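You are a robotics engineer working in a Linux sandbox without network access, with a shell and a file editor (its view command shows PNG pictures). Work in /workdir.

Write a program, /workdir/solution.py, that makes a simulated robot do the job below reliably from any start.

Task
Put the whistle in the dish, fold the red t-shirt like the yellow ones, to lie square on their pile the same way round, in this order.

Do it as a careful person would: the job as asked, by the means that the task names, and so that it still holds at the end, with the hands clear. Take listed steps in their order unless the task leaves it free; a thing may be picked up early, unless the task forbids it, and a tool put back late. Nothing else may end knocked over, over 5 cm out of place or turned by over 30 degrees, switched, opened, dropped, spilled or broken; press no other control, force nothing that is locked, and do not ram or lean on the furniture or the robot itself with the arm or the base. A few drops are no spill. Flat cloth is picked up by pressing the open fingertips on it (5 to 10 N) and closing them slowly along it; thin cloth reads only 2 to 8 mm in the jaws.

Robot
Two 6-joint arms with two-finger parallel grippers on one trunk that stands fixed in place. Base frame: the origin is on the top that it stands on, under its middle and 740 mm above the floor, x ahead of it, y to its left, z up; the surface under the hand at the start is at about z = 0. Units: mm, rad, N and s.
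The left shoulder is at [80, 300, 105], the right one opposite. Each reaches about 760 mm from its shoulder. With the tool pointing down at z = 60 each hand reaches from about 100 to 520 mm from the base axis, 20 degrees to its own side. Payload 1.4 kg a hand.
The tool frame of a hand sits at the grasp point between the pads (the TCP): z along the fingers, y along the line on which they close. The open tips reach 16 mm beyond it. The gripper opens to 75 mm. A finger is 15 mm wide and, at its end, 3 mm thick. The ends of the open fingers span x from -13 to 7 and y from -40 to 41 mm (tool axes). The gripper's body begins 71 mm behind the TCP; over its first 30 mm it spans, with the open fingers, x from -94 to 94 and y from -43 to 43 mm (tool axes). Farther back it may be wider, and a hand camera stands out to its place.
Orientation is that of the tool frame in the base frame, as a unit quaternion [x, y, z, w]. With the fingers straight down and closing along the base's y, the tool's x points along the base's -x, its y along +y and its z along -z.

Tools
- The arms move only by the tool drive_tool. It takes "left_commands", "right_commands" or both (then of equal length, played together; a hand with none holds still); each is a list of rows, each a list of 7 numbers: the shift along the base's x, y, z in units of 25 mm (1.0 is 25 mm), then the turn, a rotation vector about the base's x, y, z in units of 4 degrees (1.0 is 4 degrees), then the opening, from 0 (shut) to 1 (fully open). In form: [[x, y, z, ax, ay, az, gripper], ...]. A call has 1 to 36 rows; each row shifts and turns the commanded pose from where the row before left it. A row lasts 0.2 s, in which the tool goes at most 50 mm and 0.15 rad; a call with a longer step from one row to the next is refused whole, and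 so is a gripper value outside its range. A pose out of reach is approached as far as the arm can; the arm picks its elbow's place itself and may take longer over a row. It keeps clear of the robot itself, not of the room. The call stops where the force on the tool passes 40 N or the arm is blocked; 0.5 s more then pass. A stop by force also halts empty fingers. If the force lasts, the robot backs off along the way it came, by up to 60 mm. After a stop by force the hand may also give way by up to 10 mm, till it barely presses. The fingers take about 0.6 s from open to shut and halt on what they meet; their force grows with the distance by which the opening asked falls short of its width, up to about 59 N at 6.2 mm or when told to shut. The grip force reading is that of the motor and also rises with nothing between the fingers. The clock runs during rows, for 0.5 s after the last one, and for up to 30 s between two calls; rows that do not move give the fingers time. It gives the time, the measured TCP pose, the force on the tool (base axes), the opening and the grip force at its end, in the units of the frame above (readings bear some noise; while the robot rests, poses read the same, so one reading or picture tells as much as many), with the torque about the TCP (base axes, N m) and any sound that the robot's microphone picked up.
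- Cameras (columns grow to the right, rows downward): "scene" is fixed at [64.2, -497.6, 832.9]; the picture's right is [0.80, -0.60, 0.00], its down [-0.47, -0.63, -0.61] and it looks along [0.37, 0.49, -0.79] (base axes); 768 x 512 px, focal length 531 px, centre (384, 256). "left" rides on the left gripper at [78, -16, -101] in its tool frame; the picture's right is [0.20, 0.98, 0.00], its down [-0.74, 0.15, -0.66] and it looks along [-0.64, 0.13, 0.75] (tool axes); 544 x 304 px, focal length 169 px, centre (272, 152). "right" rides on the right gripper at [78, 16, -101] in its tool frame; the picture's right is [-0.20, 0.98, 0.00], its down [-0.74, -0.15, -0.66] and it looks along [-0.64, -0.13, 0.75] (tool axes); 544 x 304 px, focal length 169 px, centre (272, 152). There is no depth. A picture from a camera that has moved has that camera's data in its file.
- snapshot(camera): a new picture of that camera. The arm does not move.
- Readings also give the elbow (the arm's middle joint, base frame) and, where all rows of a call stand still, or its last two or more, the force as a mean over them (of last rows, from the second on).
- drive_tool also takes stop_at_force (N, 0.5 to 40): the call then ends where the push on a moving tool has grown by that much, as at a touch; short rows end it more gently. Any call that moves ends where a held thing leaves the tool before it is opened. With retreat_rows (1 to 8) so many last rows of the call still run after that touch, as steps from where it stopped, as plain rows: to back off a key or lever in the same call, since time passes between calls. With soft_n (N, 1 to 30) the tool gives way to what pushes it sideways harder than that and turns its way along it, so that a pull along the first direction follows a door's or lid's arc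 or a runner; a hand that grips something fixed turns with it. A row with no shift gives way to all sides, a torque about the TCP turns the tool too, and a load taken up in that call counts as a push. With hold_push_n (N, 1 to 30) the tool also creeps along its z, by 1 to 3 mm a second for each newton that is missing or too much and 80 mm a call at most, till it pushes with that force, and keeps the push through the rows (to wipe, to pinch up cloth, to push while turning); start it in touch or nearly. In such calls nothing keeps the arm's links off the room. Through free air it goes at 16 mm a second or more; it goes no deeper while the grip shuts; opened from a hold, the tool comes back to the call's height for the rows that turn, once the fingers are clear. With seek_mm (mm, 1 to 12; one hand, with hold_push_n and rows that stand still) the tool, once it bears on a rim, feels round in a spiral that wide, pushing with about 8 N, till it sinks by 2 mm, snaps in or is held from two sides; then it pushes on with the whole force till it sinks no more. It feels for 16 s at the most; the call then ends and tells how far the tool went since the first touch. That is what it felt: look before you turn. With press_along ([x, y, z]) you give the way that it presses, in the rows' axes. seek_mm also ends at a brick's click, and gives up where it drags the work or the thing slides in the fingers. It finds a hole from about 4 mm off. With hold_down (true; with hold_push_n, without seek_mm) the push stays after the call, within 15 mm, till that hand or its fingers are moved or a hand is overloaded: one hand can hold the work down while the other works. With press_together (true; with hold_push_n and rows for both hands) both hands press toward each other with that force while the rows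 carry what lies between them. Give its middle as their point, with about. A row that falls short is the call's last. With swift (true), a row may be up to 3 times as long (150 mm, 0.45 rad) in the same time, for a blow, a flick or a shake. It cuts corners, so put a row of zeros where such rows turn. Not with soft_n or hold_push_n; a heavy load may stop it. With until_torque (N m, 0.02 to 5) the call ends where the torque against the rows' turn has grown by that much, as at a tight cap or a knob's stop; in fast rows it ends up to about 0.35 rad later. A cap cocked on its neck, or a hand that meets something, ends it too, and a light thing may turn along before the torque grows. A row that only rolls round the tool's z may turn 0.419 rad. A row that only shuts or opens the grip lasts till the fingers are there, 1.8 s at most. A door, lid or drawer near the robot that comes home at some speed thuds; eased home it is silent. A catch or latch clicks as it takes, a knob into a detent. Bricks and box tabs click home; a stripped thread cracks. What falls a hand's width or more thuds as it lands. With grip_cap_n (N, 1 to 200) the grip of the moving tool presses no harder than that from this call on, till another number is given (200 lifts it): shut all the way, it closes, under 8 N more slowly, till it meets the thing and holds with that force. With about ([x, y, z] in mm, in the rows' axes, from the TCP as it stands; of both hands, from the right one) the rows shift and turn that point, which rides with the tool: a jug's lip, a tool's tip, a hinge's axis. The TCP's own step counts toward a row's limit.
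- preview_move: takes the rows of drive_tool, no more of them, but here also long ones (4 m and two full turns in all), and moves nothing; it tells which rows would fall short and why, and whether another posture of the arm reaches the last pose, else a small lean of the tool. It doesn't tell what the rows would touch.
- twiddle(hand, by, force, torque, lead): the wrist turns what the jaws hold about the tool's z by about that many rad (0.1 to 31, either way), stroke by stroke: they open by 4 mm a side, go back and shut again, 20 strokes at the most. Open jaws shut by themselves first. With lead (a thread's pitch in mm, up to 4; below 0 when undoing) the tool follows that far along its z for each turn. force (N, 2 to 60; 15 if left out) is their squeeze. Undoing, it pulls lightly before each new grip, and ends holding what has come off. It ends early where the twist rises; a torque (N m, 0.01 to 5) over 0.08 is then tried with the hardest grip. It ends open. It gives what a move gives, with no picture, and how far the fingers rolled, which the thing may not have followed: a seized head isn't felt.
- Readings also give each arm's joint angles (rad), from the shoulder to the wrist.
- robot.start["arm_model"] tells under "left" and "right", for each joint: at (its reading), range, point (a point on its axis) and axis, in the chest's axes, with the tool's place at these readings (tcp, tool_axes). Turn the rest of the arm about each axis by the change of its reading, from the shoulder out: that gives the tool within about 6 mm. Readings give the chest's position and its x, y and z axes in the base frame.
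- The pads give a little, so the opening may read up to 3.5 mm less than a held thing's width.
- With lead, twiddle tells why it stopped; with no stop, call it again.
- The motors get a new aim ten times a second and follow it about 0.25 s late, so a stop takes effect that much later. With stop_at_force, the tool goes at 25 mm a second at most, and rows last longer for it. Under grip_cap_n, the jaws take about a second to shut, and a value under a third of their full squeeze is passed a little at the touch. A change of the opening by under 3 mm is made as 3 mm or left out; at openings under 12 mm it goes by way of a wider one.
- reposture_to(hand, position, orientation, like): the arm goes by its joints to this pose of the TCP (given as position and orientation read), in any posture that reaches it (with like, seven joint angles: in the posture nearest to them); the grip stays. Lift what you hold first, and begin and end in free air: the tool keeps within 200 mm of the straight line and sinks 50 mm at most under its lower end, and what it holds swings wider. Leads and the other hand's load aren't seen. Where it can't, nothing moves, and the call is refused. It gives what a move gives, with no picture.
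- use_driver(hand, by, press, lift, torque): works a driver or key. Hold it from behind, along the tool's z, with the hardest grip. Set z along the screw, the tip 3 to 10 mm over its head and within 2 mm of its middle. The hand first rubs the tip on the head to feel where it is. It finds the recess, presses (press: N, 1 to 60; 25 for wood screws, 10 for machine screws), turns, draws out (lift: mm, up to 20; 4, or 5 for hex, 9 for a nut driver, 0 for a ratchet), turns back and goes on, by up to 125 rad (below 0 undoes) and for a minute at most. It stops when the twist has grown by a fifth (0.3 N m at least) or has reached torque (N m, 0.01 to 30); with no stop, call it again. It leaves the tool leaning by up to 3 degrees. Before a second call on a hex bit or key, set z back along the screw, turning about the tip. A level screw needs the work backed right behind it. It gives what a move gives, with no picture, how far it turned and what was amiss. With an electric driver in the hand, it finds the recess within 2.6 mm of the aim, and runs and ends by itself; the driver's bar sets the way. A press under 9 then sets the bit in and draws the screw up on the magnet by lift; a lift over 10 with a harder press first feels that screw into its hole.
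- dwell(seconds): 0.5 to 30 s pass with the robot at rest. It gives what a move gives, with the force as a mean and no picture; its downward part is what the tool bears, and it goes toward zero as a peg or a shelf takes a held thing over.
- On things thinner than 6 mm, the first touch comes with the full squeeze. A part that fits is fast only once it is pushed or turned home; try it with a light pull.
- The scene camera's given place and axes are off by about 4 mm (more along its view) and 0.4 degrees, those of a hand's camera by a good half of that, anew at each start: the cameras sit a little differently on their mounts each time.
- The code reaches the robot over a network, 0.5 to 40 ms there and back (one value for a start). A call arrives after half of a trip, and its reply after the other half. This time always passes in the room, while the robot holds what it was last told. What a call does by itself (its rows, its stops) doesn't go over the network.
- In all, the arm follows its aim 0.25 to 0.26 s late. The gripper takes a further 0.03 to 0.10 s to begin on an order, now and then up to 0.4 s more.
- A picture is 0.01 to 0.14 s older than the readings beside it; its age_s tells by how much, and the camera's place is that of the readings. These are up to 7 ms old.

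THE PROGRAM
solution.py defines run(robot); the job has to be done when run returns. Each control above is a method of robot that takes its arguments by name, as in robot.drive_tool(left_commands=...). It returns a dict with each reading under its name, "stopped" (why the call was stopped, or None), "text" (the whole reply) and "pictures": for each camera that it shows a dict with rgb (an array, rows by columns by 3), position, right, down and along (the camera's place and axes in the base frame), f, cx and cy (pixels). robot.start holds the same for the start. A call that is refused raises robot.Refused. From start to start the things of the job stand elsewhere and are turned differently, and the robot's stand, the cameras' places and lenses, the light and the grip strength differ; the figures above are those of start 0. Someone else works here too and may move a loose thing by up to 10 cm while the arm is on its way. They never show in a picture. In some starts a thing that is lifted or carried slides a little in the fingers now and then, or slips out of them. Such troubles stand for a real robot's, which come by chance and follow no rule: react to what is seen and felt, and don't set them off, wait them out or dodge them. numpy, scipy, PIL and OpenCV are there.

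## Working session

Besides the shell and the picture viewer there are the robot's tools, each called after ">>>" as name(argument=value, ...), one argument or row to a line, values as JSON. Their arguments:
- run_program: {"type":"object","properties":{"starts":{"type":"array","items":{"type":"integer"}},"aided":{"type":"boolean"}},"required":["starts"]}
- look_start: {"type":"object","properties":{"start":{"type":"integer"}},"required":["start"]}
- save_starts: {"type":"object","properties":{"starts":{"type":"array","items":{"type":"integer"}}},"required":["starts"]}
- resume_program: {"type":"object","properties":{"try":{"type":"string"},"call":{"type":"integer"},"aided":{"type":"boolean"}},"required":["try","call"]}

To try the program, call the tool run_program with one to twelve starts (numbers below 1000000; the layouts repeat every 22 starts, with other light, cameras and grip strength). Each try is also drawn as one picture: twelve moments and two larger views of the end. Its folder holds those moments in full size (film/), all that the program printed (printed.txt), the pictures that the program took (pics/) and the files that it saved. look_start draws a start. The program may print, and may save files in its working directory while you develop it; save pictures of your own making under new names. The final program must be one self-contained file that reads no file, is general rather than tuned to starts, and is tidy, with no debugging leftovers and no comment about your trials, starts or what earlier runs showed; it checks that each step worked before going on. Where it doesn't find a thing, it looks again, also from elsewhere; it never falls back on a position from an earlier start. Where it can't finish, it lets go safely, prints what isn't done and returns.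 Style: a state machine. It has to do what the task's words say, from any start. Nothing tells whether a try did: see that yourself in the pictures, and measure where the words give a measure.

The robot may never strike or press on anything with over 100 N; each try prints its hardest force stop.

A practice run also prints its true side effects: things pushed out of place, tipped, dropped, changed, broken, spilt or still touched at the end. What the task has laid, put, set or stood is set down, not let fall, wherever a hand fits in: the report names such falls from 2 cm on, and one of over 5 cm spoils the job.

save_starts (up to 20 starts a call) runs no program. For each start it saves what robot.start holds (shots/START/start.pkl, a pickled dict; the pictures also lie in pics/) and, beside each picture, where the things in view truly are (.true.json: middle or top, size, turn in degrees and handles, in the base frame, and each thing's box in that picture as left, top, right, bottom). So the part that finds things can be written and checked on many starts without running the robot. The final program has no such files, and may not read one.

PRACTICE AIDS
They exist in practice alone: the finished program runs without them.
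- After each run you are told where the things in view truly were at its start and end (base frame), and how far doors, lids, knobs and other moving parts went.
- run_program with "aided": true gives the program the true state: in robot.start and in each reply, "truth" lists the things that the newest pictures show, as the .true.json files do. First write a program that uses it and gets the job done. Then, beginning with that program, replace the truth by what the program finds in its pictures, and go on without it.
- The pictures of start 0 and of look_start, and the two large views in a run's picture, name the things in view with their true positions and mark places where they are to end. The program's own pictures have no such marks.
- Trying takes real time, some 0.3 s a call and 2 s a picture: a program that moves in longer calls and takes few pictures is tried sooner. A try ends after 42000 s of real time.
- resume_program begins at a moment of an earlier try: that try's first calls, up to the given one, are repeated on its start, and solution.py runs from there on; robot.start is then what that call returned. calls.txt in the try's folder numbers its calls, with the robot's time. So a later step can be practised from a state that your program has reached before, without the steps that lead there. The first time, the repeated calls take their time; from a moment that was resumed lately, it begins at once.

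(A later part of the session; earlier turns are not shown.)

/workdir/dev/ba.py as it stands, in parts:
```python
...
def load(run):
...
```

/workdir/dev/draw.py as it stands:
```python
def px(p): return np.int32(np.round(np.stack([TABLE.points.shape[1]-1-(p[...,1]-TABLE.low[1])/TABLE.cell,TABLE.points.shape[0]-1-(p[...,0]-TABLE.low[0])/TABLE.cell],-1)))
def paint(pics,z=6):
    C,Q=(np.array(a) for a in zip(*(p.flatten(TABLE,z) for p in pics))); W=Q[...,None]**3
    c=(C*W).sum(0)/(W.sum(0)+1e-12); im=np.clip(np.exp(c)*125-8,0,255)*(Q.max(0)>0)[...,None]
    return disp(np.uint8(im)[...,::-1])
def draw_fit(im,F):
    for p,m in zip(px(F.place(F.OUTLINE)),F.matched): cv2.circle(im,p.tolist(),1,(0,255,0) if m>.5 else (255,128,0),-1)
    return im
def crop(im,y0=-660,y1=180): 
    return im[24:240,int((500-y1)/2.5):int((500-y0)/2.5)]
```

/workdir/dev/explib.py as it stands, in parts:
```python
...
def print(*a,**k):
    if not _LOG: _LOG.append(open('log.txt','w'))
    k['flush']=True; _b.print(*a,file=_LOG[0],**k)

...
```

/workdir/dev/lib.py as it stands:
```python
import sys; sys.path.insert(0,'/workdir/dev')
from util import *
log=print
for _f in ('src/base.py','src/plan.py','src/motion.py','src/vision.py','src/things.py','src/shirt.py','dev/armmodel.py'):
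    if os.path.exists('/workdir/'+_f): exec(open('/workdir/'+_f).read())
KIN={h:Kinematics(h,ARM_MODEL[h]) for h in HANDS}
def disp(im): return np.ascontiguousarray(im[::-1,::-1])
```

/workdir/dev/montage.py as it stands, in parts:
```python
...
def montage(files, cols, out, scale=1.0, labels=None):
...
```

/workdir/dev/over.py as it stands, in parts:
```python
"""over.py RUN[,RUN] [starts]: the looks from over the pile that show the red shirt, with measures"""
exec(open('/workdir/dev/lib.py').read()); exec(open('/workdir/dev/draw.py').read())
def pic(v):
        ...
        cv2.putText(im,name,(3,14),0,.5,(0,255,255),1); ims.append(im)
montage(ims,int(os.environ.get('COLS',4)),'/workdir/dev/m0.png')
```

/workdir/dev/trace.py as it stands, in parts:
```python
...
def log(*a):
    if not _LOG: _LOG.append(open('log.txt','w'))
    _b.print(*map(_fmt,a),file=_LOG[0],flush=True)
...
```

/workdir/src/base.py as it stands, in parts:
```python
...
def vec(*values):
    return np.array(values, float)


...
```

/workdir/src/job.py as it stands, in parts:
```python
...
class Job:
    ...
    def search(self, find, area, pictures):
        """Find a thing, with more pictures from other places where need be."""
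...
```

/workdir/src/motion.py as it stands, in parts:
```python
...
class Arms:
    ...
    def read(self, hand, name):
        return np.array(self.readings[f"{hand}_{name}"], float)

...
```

```bash
cd /workdir; ls dev/old; grep -H -A3 "def lay_ends" dev/old/*/job.py | grep -v '"""\|def ' | cut -c1-190; ls runs | cut -c1-3 | uniq -c | tail -16 | tr '\n' ' '; for r in 050 051 052 053 054 055 056; do for d in runs/${r}_start*; do [ -f $d/log.txt ] && awk -v d=${d:5} '/^lay /{l=$0} /^LOOK/{ if ($0 ~ /first side/ && l!="") {printf "\n%s %s>%s %s ", d, prev, $8, l; l=""} prev=$7 } /^first fold/{printf "c%s h%s ",$4,$6}' $d/log.txt; done; done | sed 's/left://g; s/right://g' | cut -c1-150
```

```text
base.py
exp5lib.py
motion.py
plan.py
src_040
src_042
src_043
src_046
src_050
src_051
src_053
src_054
src_055
src_056
src_057
src_059
dev/old/src_040/job.py-        y = min(self.left_limit() - 30, -25 if lay.flap else np.inf)
dev/old/src_040/job.py-        x = 60 + np.sqrt(max(120 ** 2 - (y - length + 300) ** 2, (88 if lay.flap else 68) ** 2))
--
dev/old/src_042/job.py-        y = min(self.left_limit() - 30, -25 if lay.flap else np.inf)
dev/old/src_042/job.py-        x = 60 + np.sqrt(max(120 ** 2 - (y - length + 300) ** 2, (88 if lay.flap else 68) ** 2))
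--
dev/old/src_043/job.py-        y = min(self.left_limit() - 30, -25 if lay.flap else np.inf)
dev/old/src_043/job.py-        x = 60 + np.sqrt(max(120 ** 2 - (y - length + 300) ** 2, (88 if lay.flap else 68) ** 2))
--
dev/old/src_046/job.py-        y = min(self.left_limit() - 30, -25 if lay.flap else np.inf)
dev/old/src_046/job.py-        x = 60 + np.sqrt(max(120 ** 2 - (y - length + 300) ** 2, (88 if lay.flap else 68) ** 2))
--
dev/old/src_050/job.py-        y = min(self.left_limit() - 30, -25 if lay.flap else np.inf)
dev/old/src_050/job.py-        x = 60 + np.sqrt(max(120 ** 2 - (y - length + 300) ** 2, (88 if lay.flap else 68) ** 2))
--
dev/old/src_051/job.py-        y = min(self.left_limit() - 30, -25 if lay.flap else np.inf)
dev/old/src_051/job.py-        x = 60 + np.sqrt(max(120 ** 2 - (y - length + 300) ** 2, (88 if lay.flap else 68) ** 2))
--
dev/old/src_053/job.py-        y = min(self.left_limit() - 30, -25 if lay.flap else np.inf)
dev/old/src_053/job.py-        x = 60 + np.sqrt(max(120 ** 2 - (y - length + 300) ** 2, (88 if lay.flap else 68) ** 2))
--
dev/old/src_054/job.py-        y = min(self.left_limit() - 30, -25 if lay.flap else np.inf)
dev/old/src_054/job.py-        x = 60 + np.sqrt(max(120 ** 2 - (y - length + 300) ** 2, (88 if lay.flap else 68) ** 2))
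--
dev/old/src_055/job.py-        y = min(self.left_limit() - 30, -25 if lay.flap else np.inf)
dev/old/src_055/job.py-        x = 60 + np.sqrt(max(120 ** 2 - (y - length + 300) ** 2, (88 if lay.flap else 68) ** 2))
--
dev/old/src_056/job.py-        y = min(self.left_limit() - 30, -25 if lay.flap else np.inf)
dev/old/src_056/job.py-        x = 60 + np.sqrt(max(120 ** 2 - (y - length + 300) ** 2, (88 if lay.flap else 68) ** 2))
--
dev/old/src_057/job.py-        y = min(self.left_limit() - 30, -25 if lay.flap else np.inf)
dev/old/src_057/job.py-        x = 60 + np.sqrt(max(120 ** 2 - (y - length + 300) ** 2, (88 if lay.flap else 68) ** 2))
--
dev/old/src_059/job.py-        y = min(self.left_limit() - 30, ROOMY_Y - 10 if lay.flap else np.inf)
dev/old/src_059/job.py-        x = 60 + np.sqrt(max(120 ** 2 - (y - length + 300) ** 2, (88 if lay.flap else 68) ** 2))
      1 044       1 045       1 046       1 047       1 048       1 049       1 050       1 051       1 052      12 053      12 054      12 055      12 056      12 057       6 058      12 059 
053_start154 0.77>0.69 lay 364 {[120,-25,48] [148,-389,14]} {[572,-25,452] [572,-389,392]} c81 h209 
053_start157 0.81>0.86 lay 359 {[120,-46,48] [148,-405,14]} {[572,-46,452] [572,-405,392]} 
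053_start157 sideways>0.86 lay 367 {[120,-39,48] [148,-406,14]} {[572,-39,452] [572,-406,392]} c77 h255 
053_start158 0.90>0.86 lay 376 {[120,-25,48] [148,-401,14]} {[572,-25,452] [572,-401,392]} c101 h261 
053_start160 0.75>0.81 lay 341 {[132,-25,48] [160,-366,14]} {[584,-25,452] [584,-366,392]} c77 h228 
053_start162 0.83>0.88 lay 362 {[120,-25,48] [148,-387,14]} {[572,-25,452] [572,-387,392]} c87 h254 
053_start163 0.87>0.87 lay 373 {[120,-64,48] [148,-437,14]} {[561,-64,452] [561,-437,392]} c83 h254 
053_start164 0.88>0.86 lay 370 {[120,-69,48] [148,-438,14]} {[557,-69,452] [557,-438,392]} c74 h233 
053_start167 0.84>0.86 lay 363 {[120,-25,48] [148,-388,14]} {[572,-25,452] [572,-388,392]} c85 h257 
053_start169 0.87>0.83 lay 372 {[120,-25,48] [148,-397,14]} {[572,-25,452] [572,-397,392]} c86 h257 
053_start171 0.83>0.78 lay 358 {[120,-25,48] [148,-383,14]} {[572,-25,452] [572,-383,392]} c87 h257 
053_start174 0.82>0.87 lay 368 {[120,-25,48] [148,-393,14]} {[572,-25,452] [572,-393,392]} c81 h258 
054_start176 0.89>0.79 lay 370 {[120,-25,48] [148,-395,14]} {[572,-25,452] [572,-395,392]} c76 h210 c75 h208 
054_start177 0.89>0.86 lay 373 {[120,-25,48] [148,-398,14]} {[572,-25,452] [572,-398,392]} c96 h261 
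054_start178 0.83>0.88 lay 367 {[120,-25,48] [148,-392,14]} {[572,-25,452] [572,-392,392]} c87 h258 
054_start181 0.84>0.85 lay 367 {[120,-25,48] [148,-392,14]} {[572,-25,452] [572,-392,392]} c68 h246 
054_start183 0.81>0.83 lay 365 {[120,-25,48] [148,-390,14]} {[572,-25,452] [572,-390,392]} c88 h238 
054_start185 0.89>0.79 lay 366 {[120,-62,48] [148,-428,14]} {[562,-62,452] [562,-428,392]} c99 h210 
054_start188 0.82>0.45 lay 357 {[120,-25,48] [148,-382,14]} {[572,-25,452] [572,-382,392]} c75 h210 
054_start189 0.85>0.88 lay 362 {[120,-25,48] [148,-387,14]} {[572,-25,452] [572,-387,392]} c99 h241 
054_start190 0.80>0.90 lay 357 {[120,-25,48] [148,-382,14]} {[572,-25,452] [572,-382,392]} c82 h262 
054_start192 0.87>0.88 lay 373 {[120,-25,48] [148,-398,14]} {[572,-25,452] [572,-398,392]} c86 h250 
054_start194 0.78>0.83 lay 355 {[121,-25,48] [149,-380,14]} {[573,-25,452] [573,-380,392]} c78 h236 
054_start197 0.83>0.87 lay 367 {[120,-25,48] [148,-392,14]} {[572,-25,452] [572,-392,392]} c94 h252 
055_start198 0.88>0.82 lay 373 {[118,-25,51] [148,-398,14]} {[572,-25,458] [572,-398,392]} c92 h236 
055_start199 0.88>0.84 lay 370 {[118,-25,51] [148,-395,14]} {[572,-25,458] [572,-395,392]} c81 h219 
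055_start200 0.81>0.73 lay 361 {[118,-25,51] [148,-386,14]} {[572,-25,458] [572,-386,392]} c80 h213 
055_start202 0.88>0.85 lay 365 {[118,-25,51] [148,-390,14]} {[572,-25,458] [572,-390,392]} c109 h236 
055_start203 0.85>0.87 lay 373 {[118,-25,51] [148,-398,14]} {[572,-25,458] [572,-398,392]} c90 h247 
055_start204 0.81>0.87 lay 371 {[118,-25,51] [148,-396,14]} {[572,-25,458] [572,-396,392]} c85 h252 
055_start205 0.75>0.65 lay 363 {[118,-25,51] [148,-388,14]} {[572,-25,458] [572,-388,392]} c74 h233 
055_start208 0.85>0.87 lay 363 {[118,-72,51] [148,-434,14]} {[551,-72,458] [551,-434,392]} c90 h249 
055_start209 0.86>0.89 lay 365 {[118,-25,51] [148,-390,14]} {[572,-25,458] [572,-390,392]} c91 h241 
056_start210 0.81>0.85 lay 362 {[112,-25,57] [148,-387,14]} {[572,-25,469] [572,-387,392]} c82 h216 
056_start211 0.79>0.64 lay 351 {[118,-25,57] [153,-376,14]} {[576,-25,469] [576,-376,392]} c84 h219 
056_start211 0.72>0.44 lay 361 {[112,-25,57] [148,-386,14]} {[572,-25,469] [572,-386,392]} c74 h210 
056_start212 0.79>0.70 lay 366 {[112,-25,57] [148,-391,14]} {[572,-25,469] [572,-391,392]} c76 h200 
056_start212 0.84>0.84 lay 366 {[112,-25,57] [148,-391,14]} {[572,-25,469] [572,-391,392]} c74 h231 c75 h228 
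056_start213 0.83>0.80 lay 370 {[112,-25,57] [148,-395,14]} {[572,-25,469] [572,-395,392]} c104 h251 
056_start213 0.76>0.83 lay 350 {[118,-25,57] [154,-375,14]} {[576,-25,469] [576,-375,392]} c109 h244 
056_start213 0.75>0.65 lay 342 {[124,-25,57] [160,-367,14]} {[576,-25,469] [576,-367,392]} c98 h253 
056_start214 0.79>0.80 lay 367 {[112,-25,57] [148,-392,14]} {[572,-25,469] [572,-392,392]} c66 h209 c68 h205 
056_start214 0.87>0.84 lay 373 {[112,-25,57] [148,-398,14]} {[572,-25,469] [572,-398,392]} c81 h213 
056_start215 0.86>0.78 lay 363 {[112,-25,57] [148,-388,14]} {[572,-25,469] [572,-388,392]} c82 h215 
056_start215 0.84>0.78 lay 363 {[112,-25,57] [148,-388,14]} {[572,-25,469] [572,-388,392]} c65 h228 
056_start216 0.78>0.70 lay 377 {[112,-25,57] [148,-402,14]} {[572,-25,469] [572,-402,392]} c68 h221 
056_start217 0.90>0.84 lay 370 {[112,-25,57] [148,-395,14]} {[572,-25,469] [572,-395,392]} c77 h230 
056_start218 0.87>0.79 lay 369 {[112,-25,57] [148,-394,14]} {[572,-25,469] [572,-394,392]} c67 h200 
056_start218 0.86>0.84 lay 371 {[112,-25,57] [148,-396,14]} {[572,-25,469] [572,-396,392]} c79 h225 
056_start219 0.79>0.46 lay 366 {[112,-25,57] [148,-391,14]} {[572,-25,469] [572,-391,392]} c62 h189 
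056_start219 0.83>0.72 lay 356 {[113,-25,57] [148,-381,14]} {[572,-25,469] [572,-381,392]} c71 h229 c73 h223 
056_start219 0.88>0.67 lay 369 {[112,-25,57] [148,-394,14]} {[572,-25,469] [572,-394,392]} c75 h232 
056_start219 0.70>left lay 366 {[112,-25,57] [148,-391,14]} {[572,-25,469] [572,-391,392]} 
056_start219 0.85>0.77 lay 370 {[112,-25,57] [148,-395,14]} {[572,-25,469] [572,-395,392]} c84 h204 
056_start223 0.86>0.81 lay 367 {[112,-46,57] [148,-414,14]} {[562,-46,469] [562,-414,392]} c74 h227 
056_start223 0.84>0.61 lay 362 {[112,-48,57] [148,-411,14]} {[561,-48,469] [561,-411,392]} c77 h215 
056_start229 0.85>0.72 lay 370 {[112,-81,57] [148,-451,14]} {[536,-81,469] [536,-451,392]} c81 h204 
056_start229 0.86>0.70 lay 371 {[112,-87,57] [148,-458,14]} {[531,-87,469] [531,-458,392]} c73 h197 
056_start229 0.74>0.57 lay 356 {[112,-88,57] [148,-444,14]} {[530,-88,469] [530,-444,392]} 
```

```bash
cd /workdir; cat > dev/looks.py <<'E'
"""looks.py run/start:look ...: top views of those looks"""
import sys,pickle,cv2,os,numpy as np
exec(open('/workdir/dev/draw.py').read())
ims=[]; S=float(os.environ.get('SC',2))
for a in sys.argv[1:]:
    r,rest=a.split('/'); s,ks=rest.split(':')
    for k in ks.split(','):
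        D=pickle.load(open(f'/workdir/runs/{r}_start{s}/look_{int(k):02d}.pkl','rb'))
        im=D['im'][16:190,100:350][::-1,::-1,::-1]; im=cv2.resize(im,None,fx=S,fy=S,interpolation=cv2.INTER_CUBIC)
        g=np.float32(im); im=np.uint8(np.clip(g*1.1+1.2*(g-cv2.GaussianBlur(g,(0,0),6)),0,255))
        cv2.putText(im,f'{r}/{s}:{k} {D["history"][-1:]}',(3,14),0,.5,(0,255,255),1); ims.append(im)
montage(ims,int(os.environ.get('COLS',3)),'/workdir/dev/m0.png')
E
PYTHONDONTWRITEBYTECODE=1 python3 dev/looks.py 059/242:10,11,12 059/243:11,12,13 059/244:10,11 059/248:9 059/251:6,7,8 059/253:9,10,11
```

```text
Traceback (most recent call last):
  File "/workdir/dev/looks.py", line 12, in <module>
    montage(ims,int(os.environ.get('COLS',3)),'/workdir/dev/m0.png')
    ^^^^^^^
NameError: name 'montage' is not defined
```

View /workdir/dev/m0.png

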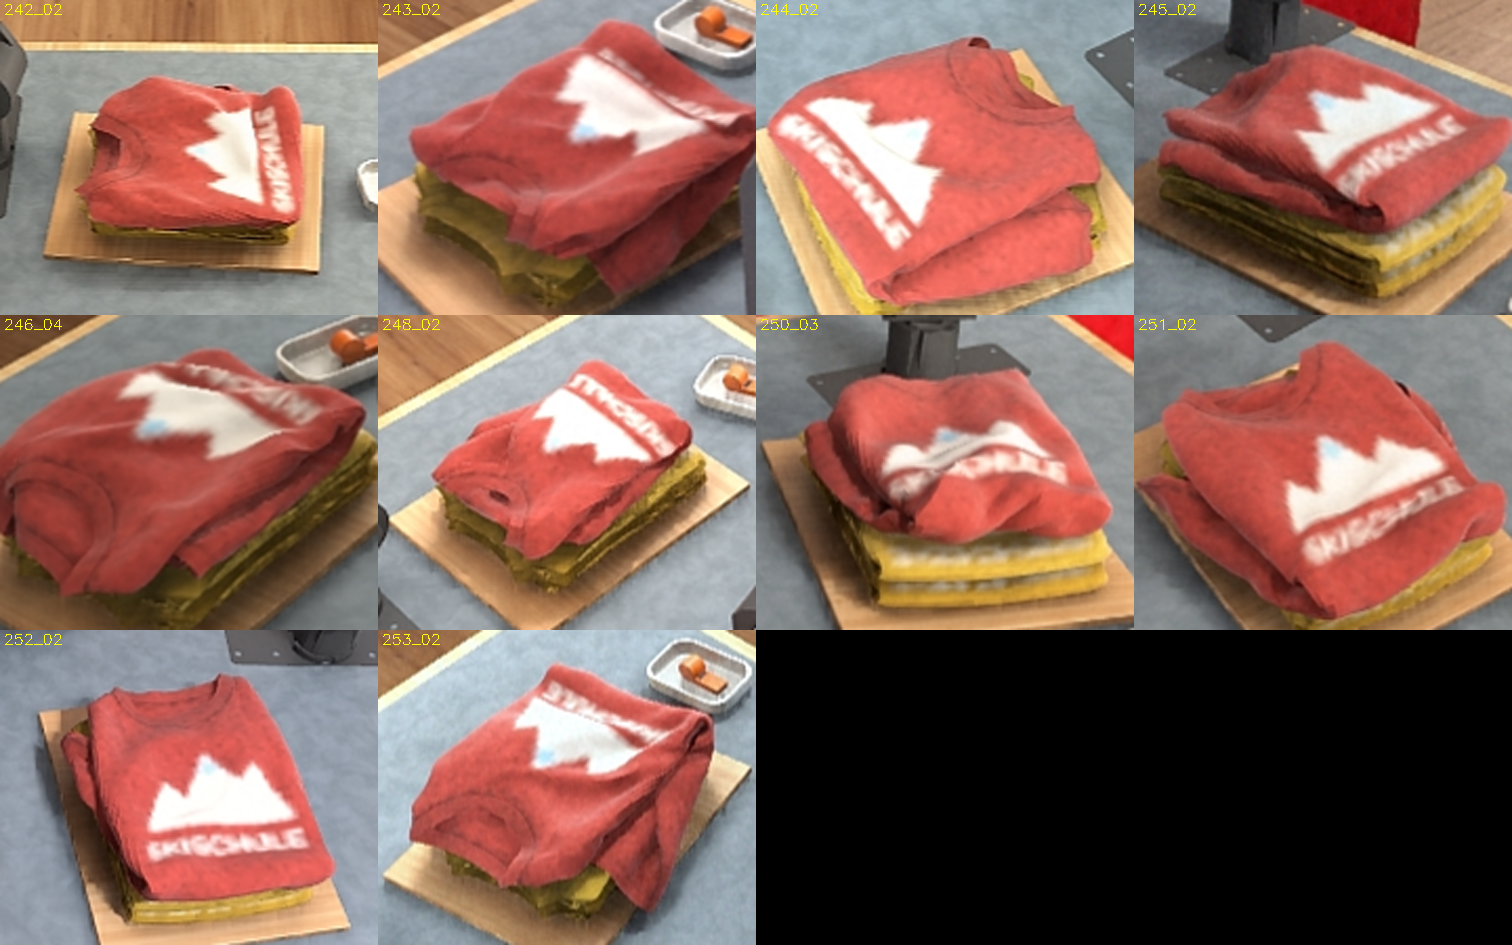

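```bash
cd /workdir; sed -i "s#^exec(open('/workdir/dev/draw.py').read())#exec(open('/workdir/dev/lib.py').read()); exec(open('/workdir/dev/draw.py').read())#" dev/looks.py; PYTHONDONTWRITEBYTECODE=1 python3 dev/looks.py 059/242:10,11,12 059/243:11,12,13 059/244:10,11 059/248:9 059/251:6,7,8
```

```text
(no output)
```

View /workdir/dev/m0.png

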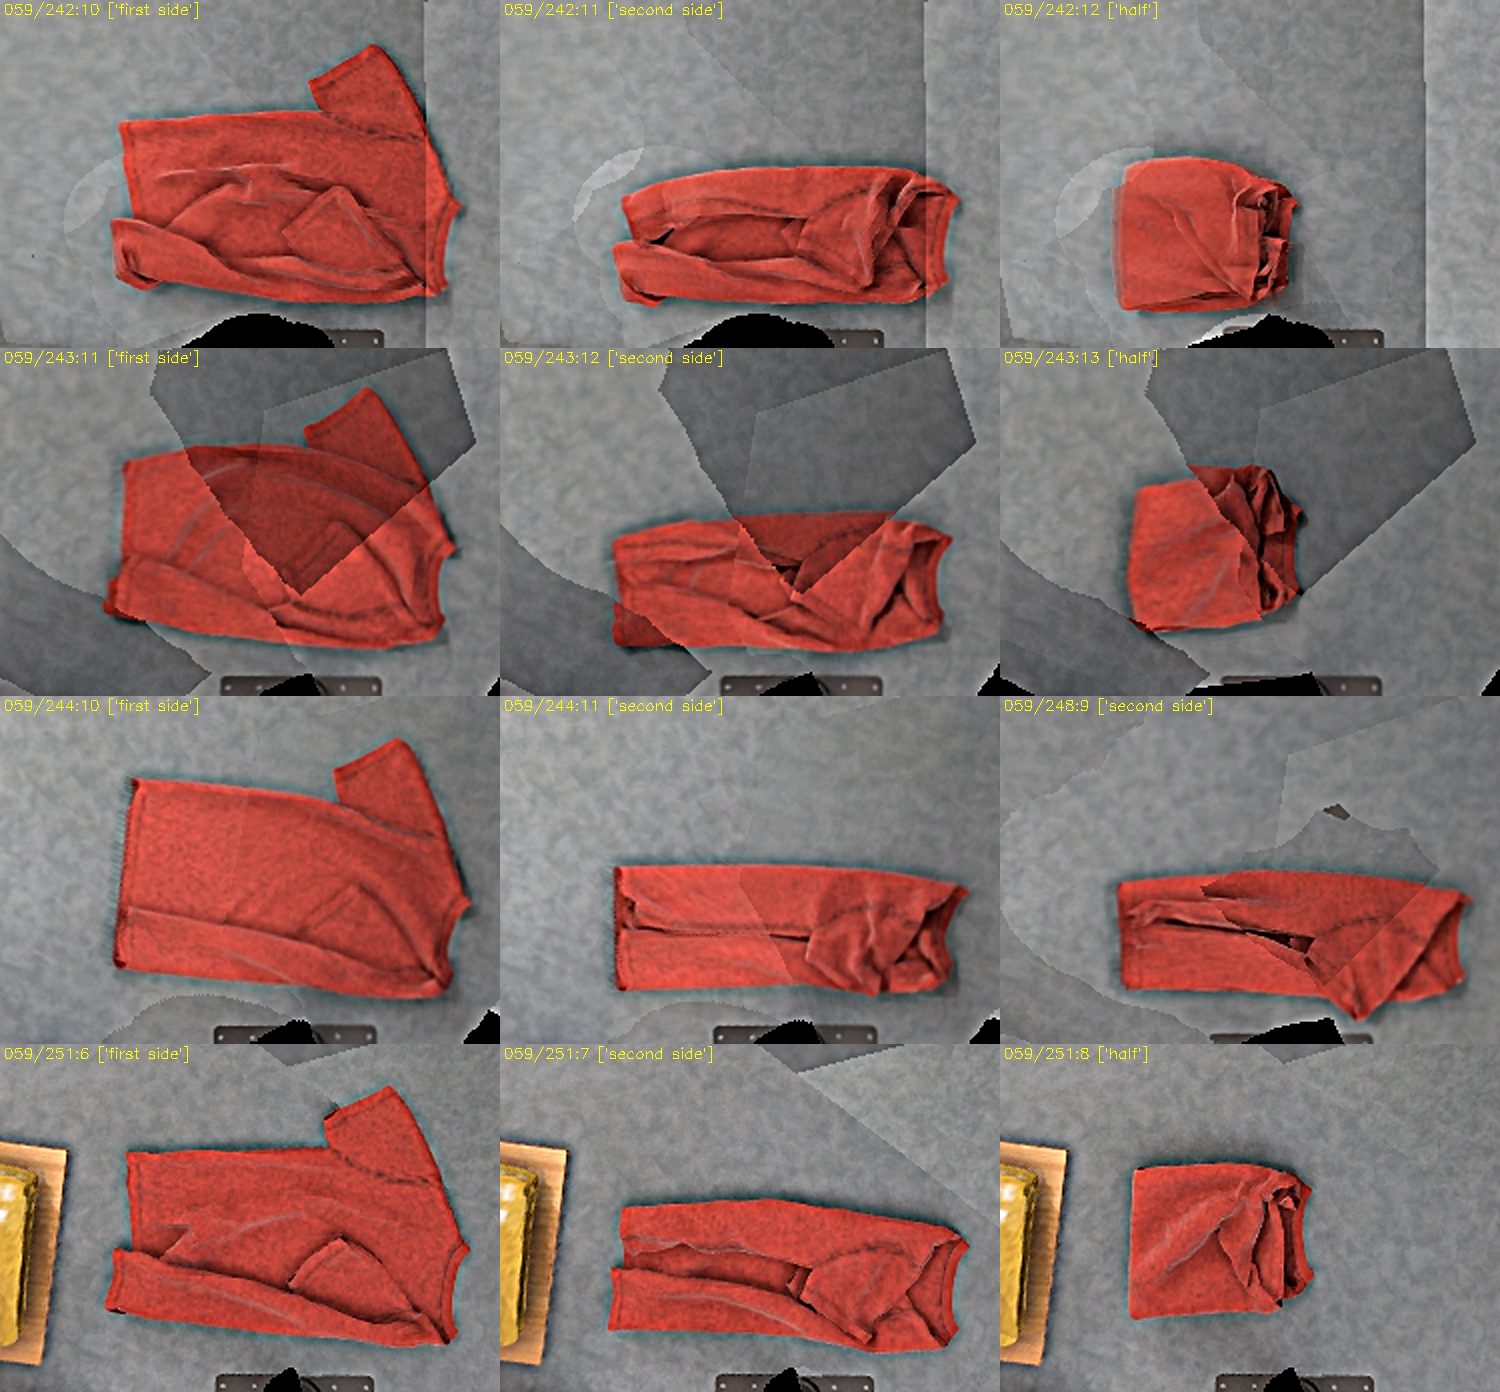

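```bash
cd /workdir; cat > dev/sec2.py <<'E'
import sys,glob,re,numpy as np
N=lambda s:[float(x) for x in re.findall(r'-?\d+\.?\d*',s)]
for d in [d for r in sys.argv[1].split(',') for d in sorted(glob.glob(f'/workdir/runs/{r}_start*'))]:
    for part in open(d+'/log.txt').read().split('STATE fold_second_side')[1:]:
        body=part.split('STATE')[0]; L=body.split('\n')
        if 'PEEK' not in body: continue
        s=N([l for l in L if l.startswith('second')][0]); t=N([l for l in L if l.startswith('turn')][0]); P=[N(l) for l in L if l.startswith('      l')]
        e=P[-1]; sq=re.findall(r'squared <(.*?)> (\S+)',part)
        print(d[-3:],'d',s[:2],'c',s[2],'h',s[3],'goalR',t[9:11],'tipR',e[9:11],'zR',e[12:15],'zL',e[3:6],'w',re.findall(r'\] w([\d.]+)',body.split('PEEK')[0])[-2:],*sq[:1])
E
python3 dev/sec2.py 057,059 | sed "s/\.0\b//g; s/'//g; s/, /,/g"
```

```text
230 d [205,294] c 79 h 229 goalR [176,-372] tipR [173,-366] zR [0.1,0.1,-1] zL [0.7,-0,-0.7] w [3.1,2] (232,-269 88d 425x167,[11.01,4.93])
230 d [209,297] c 92 h 232 goalR [158,-360] tipR [154,-354] zR [-0,0.2,-1] zL [0.7,-0,-0.7] w [2.7,2.3] (218,-269 90d 424x164,[11.74,3.83])
231 d [219,291] c 85 h 242 goalR [167,-313] tipR [166,-310] zR [-0.2,0.2,-1] zL [0.7,-0.1,-0.7] w [2.8,2.8] (225,-229 87d 431x159,[3.61,4.21])
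231 d [218,302] c 90 h 242 goalR [168,-325] tipR [165,-321] zR [-0,0.2,-1] zL [0.7,-0,-0.7] w [3.1,2.5] (220,-219 88d 431x159,[13.65,5.81])
232 d [187,280] c 77 h 208 goalR [174,-309] tipR [179,-323] zR [0,0.4,-0.9] zL [0.7,-0,-0.7] w [2.6,2.3] (228,-219 91d 419x158,[14.93,3.48])
232 d [211,297] c 87 h 233 goalR [176,-323] tipR [173,-341] zR [0.1,0.2,-1] zL [0.7,-0,-0.7] w [2,2] (226,-217 92d 428x165,[12.69,5.62])
233 d [201,286] c 73 h 226 goalR [174,-320] tipR [167,-321] zR [-0,0.2,-1] zL [0.7,-0,-0.7] w [2.4,2.7] (234,-224 81d 430x167,[9.69,4.23])
234 d [204,291] c 71 h 228 goalR [176,-333] tipR [160,-340] zR [-0,0.3,-1] zL [0.7,0,-0.7] w [2.4,2.7] (230,-227 89d 432x160,[11.48,8.19])
235 d [225,302] c 93 h 248 goalR [153,-325] tipR [155,-315] zR [-0.1,0.2,-1] zL [0.7,-0.1,-0.7] w [2.6,3] (220,-222 85d 426x157,[14.62,16.61])
235 d [218,300] c 93 h 242 goalR [153,-312] tipR [156,-310] zR [-0.2,-0.1,-1] zL [0.7,-0,-0.7] w [2.6,1.7] (223,-215 85d 424x169,[14.29,3.54])
236 d [213,309] c 86 h 237 goalR [159,-330] tipR [161,-338] zR [-0,0.2,-1] zL [0.7,-0,-0.7] w [2.4,2] (225,-222 87d 430x164,[15.15,6.36])
237 d [214,299] c 89 h 238 goalR [171,-316] tipR [174,-311] zR [-0,0.2,-1] zL [0.7,-0,-0.7] w [3.1,2.9] (219,-222 86d 427x162,[10.85,3.35])
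238 d [191,295] c 87 h 212 goalR [172,-328] tipR [174,-319] zR [-0,0.3,-1] zL [0.7,0,-0.7] w [2.9,2.4] (224,-225 87d 422x170,[11.82,4.41])
238 d [198,290] c 81 h 223 goalR [164,-332] tipR [167,-324] zR [-0,0.2,-1] zL [0.7,-0,-0.7] w [3.4,2.4] (226,-226 87d 424x160,[12.79,6.00])
239 d [209,290] c 78 h 232 goalR [172,-327] tipR [177,-334] zR [0.1,0.2,-1] zL [0.7,-0,-0.7] w [2.4,2.8] (221,-221 90d 433x153,[12.06,2.51])
240 d [213,301] c 83 h 235 goalR [159,-318] tipR [156,-315] zR [-0.1,-0,-1] zL [0.7,-0,-0.7] w [2.4,2.5] (228,-226 88d 427x164,[8.83,12.60])
241 d [217,263] c 66 h 242 goalR [182,-319] tipR [182,-328] zR [0,0.1,-1] zL [0.7,-0.1,-0.7] w [2.8,2.4] (228,-221 86d 419x163,[15.33,9.54])
242 d [184,291] c 76 h 207 goalR [165,-387] tipR [154,-389] zR [0.2,0.4,-0.9] zL [0.7,0,-0.7] w [3.5,2.6] (218,-282 91d 404x167,[14.02,2.94])
243 d [185,295] c 91 h 210 goalR [165,-369] tipR [157,-385] zR [0,0.2,-1] zL [0.7,0,-0.7] w [2.7,2.9] (222,-272 91d 404x164,[16.82,6.67])
244 d [216,294] c 78 h 239 goalR [164,-389] tipR [152,-406] zR [0.2,0.2,-1] zL [0.6,-0,-0.8] w [2.8,2.8] (223,-279 89d 420x150,[19.88,5.66])
244 d [193,290] c 71 h 217 goalR [174,-404] tipR [162,-421] zR [0.5,0.3,-0.8] zL [0.6,-0.1,-0.8] w [2.8,2.2] (223,-286 87d 423x162,[10.24,6.15])
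245 d [188,297] c 94 h 211 goalR [154,-383] tipR [162,-375] zR [0,0.2,-1] zL [0.7,-0.1,-0.7] w [2.8,2.8] (217,-290 88d 429x155,[6.43,14.10])
246 d [217,292] c 78 h 241 goalR [165,-387] tipR [174,-394] zR [0.1,0.1,-1] zL [0.6,-0,-0.8] w [2.9,2] (230,-288 83d 426x169,[11.36,5.32])
246 d [217,291] c 81 h 240 goalR [169,-372] tipR [177,-378] zR [0.1,0.1,-1] zL [0.6,-0.1,-0.8] w [2.4,1.5] (234,-289 83d 424x171,[10.70,2.35])
247 d [212,293] c 66 h 238 goalR [175,-388] tipR [184,-383] zR [0.1,0.1,-1] zL [0.6,-0,-0.8] w [2.5,2.5] (237,-286 84d 430x153,[9.89,10.39])
248 d [205,295] c 83 h 227 goalR [162,-392] tipR [170,-400] zR [0.2,0.2,-1] zL [0.6,-0,-0.8] w [3.1,2] (216,-289 87d 425x152,[8.61,26])
248 d [216,290] c 79 h 241 goalR [169,-384] tipR [176,-392] zR [0.1,0.1,-1] zL [0.6,-0,-0.8] w [2.7,2.4] (231,-285 86d 427x154,[11.03,11.81])
249 d [200,299] c 81 h 223 goalR [158,-392] tipR [161,-391] zR [0.2,0.4,-0.9] zL [0.7,-0,-0.7] w [2.6,1.8] (225,-285 86d 418x150,[12.43,23])
249 d [188,292] c 73 h 212 goalR [167,-398] tipR [171,-396] zR [0.1,0.1,-1] zL [0.6,0,-0.8] w [2.9,2.6] (225,-286 88d 422x148,[11.31,16.19])
250 d [210,287] c 80 h 232 goalR [164,-374] tipR [158,-376] zR [0.2,0.5,-0.8] zL [0.7,-0,-0.7] w [2.7,2.3] (219,-279 90d 419x154,[9.62,9.26])
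250 d [193,284] c 74 h 214 goalR [177,-385] tipR [170,-387] zR [0.1,0.1,-1] zL [0.6,0,-0.8] w [2.7,2.9] (224,-278 87d 423x155,[13.32,7.11])
251 d [183,292] c 77 h 206 goalR [168,-388] tipR [158,-410] zR [0.3,0.3,-0.9] zL [0.7,0,-0.7] w [2.4,2.6] (228,-284 85d 425x165,[10.10,7.77])
252 d [213,294] c 78 h 236 goalR [173,-385] tipR [176,-392] zR [0.1,0.1,-1] zL [0.6,0,-0.8] w [3.5,2.3] (224,-283 88d 427x163,[9.69,5.48])
252 d [206,274] c 84 h 231 goalR [175,-350] tipR [178,-356] zR [0.2,0.2,-1] zL [0.6,-0,-0.8] w [3,2.1] (229,-273 86d 413x172,[11.82,2.50])
253 d [216,306] c 93 h 241 goalR [159,-376] tipR [157,-376] zR [0,0.1,-1] zL [0.6,-0,-0.8] w [2.9,1.5] (224,-282 86d 425x166,[10.14,2.81])
253 d [217,302] c 92 h 242 goalR [159,-375] tipR [157,-375] zR [0,0.1,-1] zL [0.6,-0,-0.8] w [3.3,2.9]
```

```bash
cd /workdir; cat > dev/rlean.py <<'E'
exec(open('/workdir/dev/lib.py').read())
import re,json
for d in [d for r in sys.argv[1].split(',') for d in sorted(glob.glob(f'/workdir/runs/{r}_start*'))]:
    for part in open(d+'/log.txt').read().split('STATE '+sys.argv[2])[1:]:
        body=part.split('STATE')[0]; m=re.search(r'snap (\d+) right *\n  aim right (.*)\n(.*)\n(.*)\n',body)
        if not m: continue
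        s=json.load(open(f'{d}/state_{int(m[1]):03d}.json')); R=Rotation.from_quat(s['right_orientation']).as_matrix()
        print(d[-3:],m[1],'z',R[:,2].round(2),'y',R[:,1].round(2),'cam z %.0f'%((R@vec(84,18,-123))[2]),m[2],re.findall(r'\| r (\[.*?\] F\[.*?\] w[\d.]+)',m[4]),re.findall(r'would meet the (\w+)',m[3]+m[4]))
E
PYTHONDONTWRITEBYTECODE=1 python3 dev/rlean.py 059 stack; PYTHONDONTWRITEBYTECODE=1 python3 dev/rlean.py 057 stack | head -8; ls runs/059_start247/pics | sed -n 88,95p
```

```text
242 123 z [ 0.65  0.14 -0.74] y [-0.16  0.99  0.05] cam z 36 [0,0,2] [-0,-0,3] miss [-2,12,0] 0.30 ['[150, -84, 25] F[0, 2, 6] w7.0'] ['robot']
243 99 z [ 0.66 -0.   -0.75] y [-0.32  0.91 -0.28] cam z 38 [-1,2,5] [-8,-2,1] miss [-4,12,0] 0.30 ['[171, -80, 30] F[-2, 1, 7] w7.2'] []
244 142 z [ 0.65  0.15 -0.74] y [-0.18  0.98  0.04] cam z 36 [-2,1,5] [-5,-1,-1] miss [0,0,0] 1 ['[147, -82, 26] F[-2, 1, 5] w7.8'] []
245 80 z [ 0.43  0.17 -0.89] y [-0.31  0.95  0.04] cam z 71 [0,-0,-2] [-1,-3,1] miss [32,-11,0] 0.30 ['[178, -86, 22] F[-1, 1, 7] w4.5'] []
246 87 z [ 0.83 -0.02 -0.56] y [-0.15  0.96 -0.25] cam z -1 [-0,-0,-0] [-2,-2,1] miss [-7,-4,0] 0.30 ['[201, -102, 15] F[-1, 1, 3] w0.0'] []
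246 96 z [ 0.84 -0.24 -0.48] y [-0.21  0.69 -0.7 ] cam z 2 [2,-11,-4] [-0,-5,3] miss [0,0,0] 1 ['[225, -133, 20] F[0, 2, 6] w7.0'] []
246 172 z [ 0.37 -0.22 -0.9 ] y [-0.46  0.8  -0.39] cam z 88 [-2,1,-1] [-1,-4,2] miss [1,-7,0] 1 ['[189, -106, 24] F[0, 3, 8] w7.5'] []
247 94 z [ 0.75 -0.05 -0.67] y [-0.16  0.96 -0.24] cam z 18 [-2,-7,1] [2,1,-1] miss [2,-10,0] 1 ['[190, -104, 16] F[-2, 3, 5] w0.0'] []
247 103 z [ 0.76 -0.02 -0.65] y [-0.06  0.99 -0.11] cam z 15 [-3,2,1] [2,2,-0] miss [0,0,0] 1 ['[202, -100, 16] F[-2, 3, 4] w0.0'] []
247 112 z [ 0.82 -0.31 -0.48] y [-0.11  0.73 -0.67] cam z -1 [-1,0,1] [2,2,-0] miss [24,-6,0] 0.30 ['[246, -112, 24] F[0, 3, 5] w7.6'] []
248 148 z [ 0.76  0.13 -0.64] y [-0.19  0.98 -0.03] cam z 13 [-0,-4,-0] [0,-0,4] miss [2,-7,0] 1 ['[194, -111, 22] F[-1, 2, 5] w6.8'] []
250 89 z [ 0.48  0.04 -0.88] y [-0.29  0.95 -0.11] cam z 67 [-2,-5,-5] [-2,-2,2] miss [4,-14,0] 1 ['[133, -112, 19] F[-2, 2, 5] w3.4'] []
250 98 z [ 0.65  0.1  -0.76] y [-0.1   0.99  0.05] cam z 39 [-0,-0,-5] [-2,-2,2] miss [-5,-1,0] 0.30 ['[150, -111, 19] F[-2, 2, 7] w6.9'] []
250 202 z [ 0.55  0.05 -0.84] y [-0.23  0.97 -0.09] cam z 56 [-0,-1,-5] [-2,-2,2] miss [7,4,0] 0.30 ['[154, -85, 19] F[0, 2, 7] w4.4'] []
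251 72 z [ 0.73 -0.01 -0.68] y [-0.19  0.96 -0.22] cam z 21 [-0,2,5] [1,3,-0] miss [12,18,0] 0.30 ['[213, -99, 29] F[-1, 1, 4] w7.2'] []
252 99 z [ 0.74 -0.03 -0.67] y [-0.15  0.96 -0.22] cam z 19 [0,0,-1] [1,1,-1] miss [12,2,0] 0.30 ['[199, -110, 27] F[-1, 1, 7] w7.8'] []
253 107 z [ 0.66  0.16 -0.73] y [-0.19  0.98  0.05] cam z 34 [0,-0,-3] [0,-1,-1] miss [16,-4,0] 0.30 ['[197, -98, 23] F[-1, 2, 5] w6.6'] []
230 92 z [ 0.69  0.13 -0.71] y [-0.55  0.73 -0.4 ] cam z 32 [0,0,10] [-0,1,-2] miss [5,1,0] 0.30 ['[203, -43, 29] F[-1, 1, 6] w6.6'] ['robot']
230 178 z [ 0.59  0.15 -0.79] y [-0.59  0.75 -0.29] cam z 48 [2,1,7] [-1,0,-2] miss [-1,2,0] 1 ['[172, -50, 27] F[-2, 2, 6] w6.2'] []
231 91 z [ 0.47 -0.22 -0.86] y [ 0.15  0.97 -0.16] cam z 62 [0,-0,-1] [1,-1,-1] miss [9,-11,0] 0.30 ['[196, 4, 38] F[0, 4, 3] w5.0'] ['other', 'other']
231 100 z [ 0.26 -0.2  -0.94] y [ 0.    0.98 -0.21] cam z 91 [-1,-5,-0] [1,-1,-1] miss [0,-2,0] 1 [] ['other']
231 109 z [ 0.3  -0.08 -0.95] y [ 0.    1.   -0.08] cam z 90 [-1,0,-1] [1,-1,-1] miss [0,-5,0] 1 ['[192, -13, 37] F[1, 2, 2] w3.6'] ['other', 'other']
231 175 z [ 0.29 -0.03 -0.96] y [-0.12  0.99 -0.07] cam z 92 [-1,0,-2] [1,-1,-1] miss [0,-2,0] 1 ['[204, 1, 26] F[0, 2, 7] w8.1'] []
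232 75 z [ 0.55  0.08 -0.83] y [-0.67  0.63 -0.39] cam z 61 [-1,4,6] [-4,2,3] miss [4,-9,0] 1 ['[221, 10, 31] F[-1, 2, 6] w4.6'] []
232 161 z [ 0.32  0.11 -0.94] y [-0.19  0.98  0.05] cam z 88 [-0,-1,8] [-4,2,3] miss [2,-10,0] 1 ['[205, 3, 31] F[-2, 3, 9] w7.6'] []
118_right.png
132_scene.json
132_scene.png
133_left.json
133_left.png
134_right.json
134_right.png
136_left.json
```

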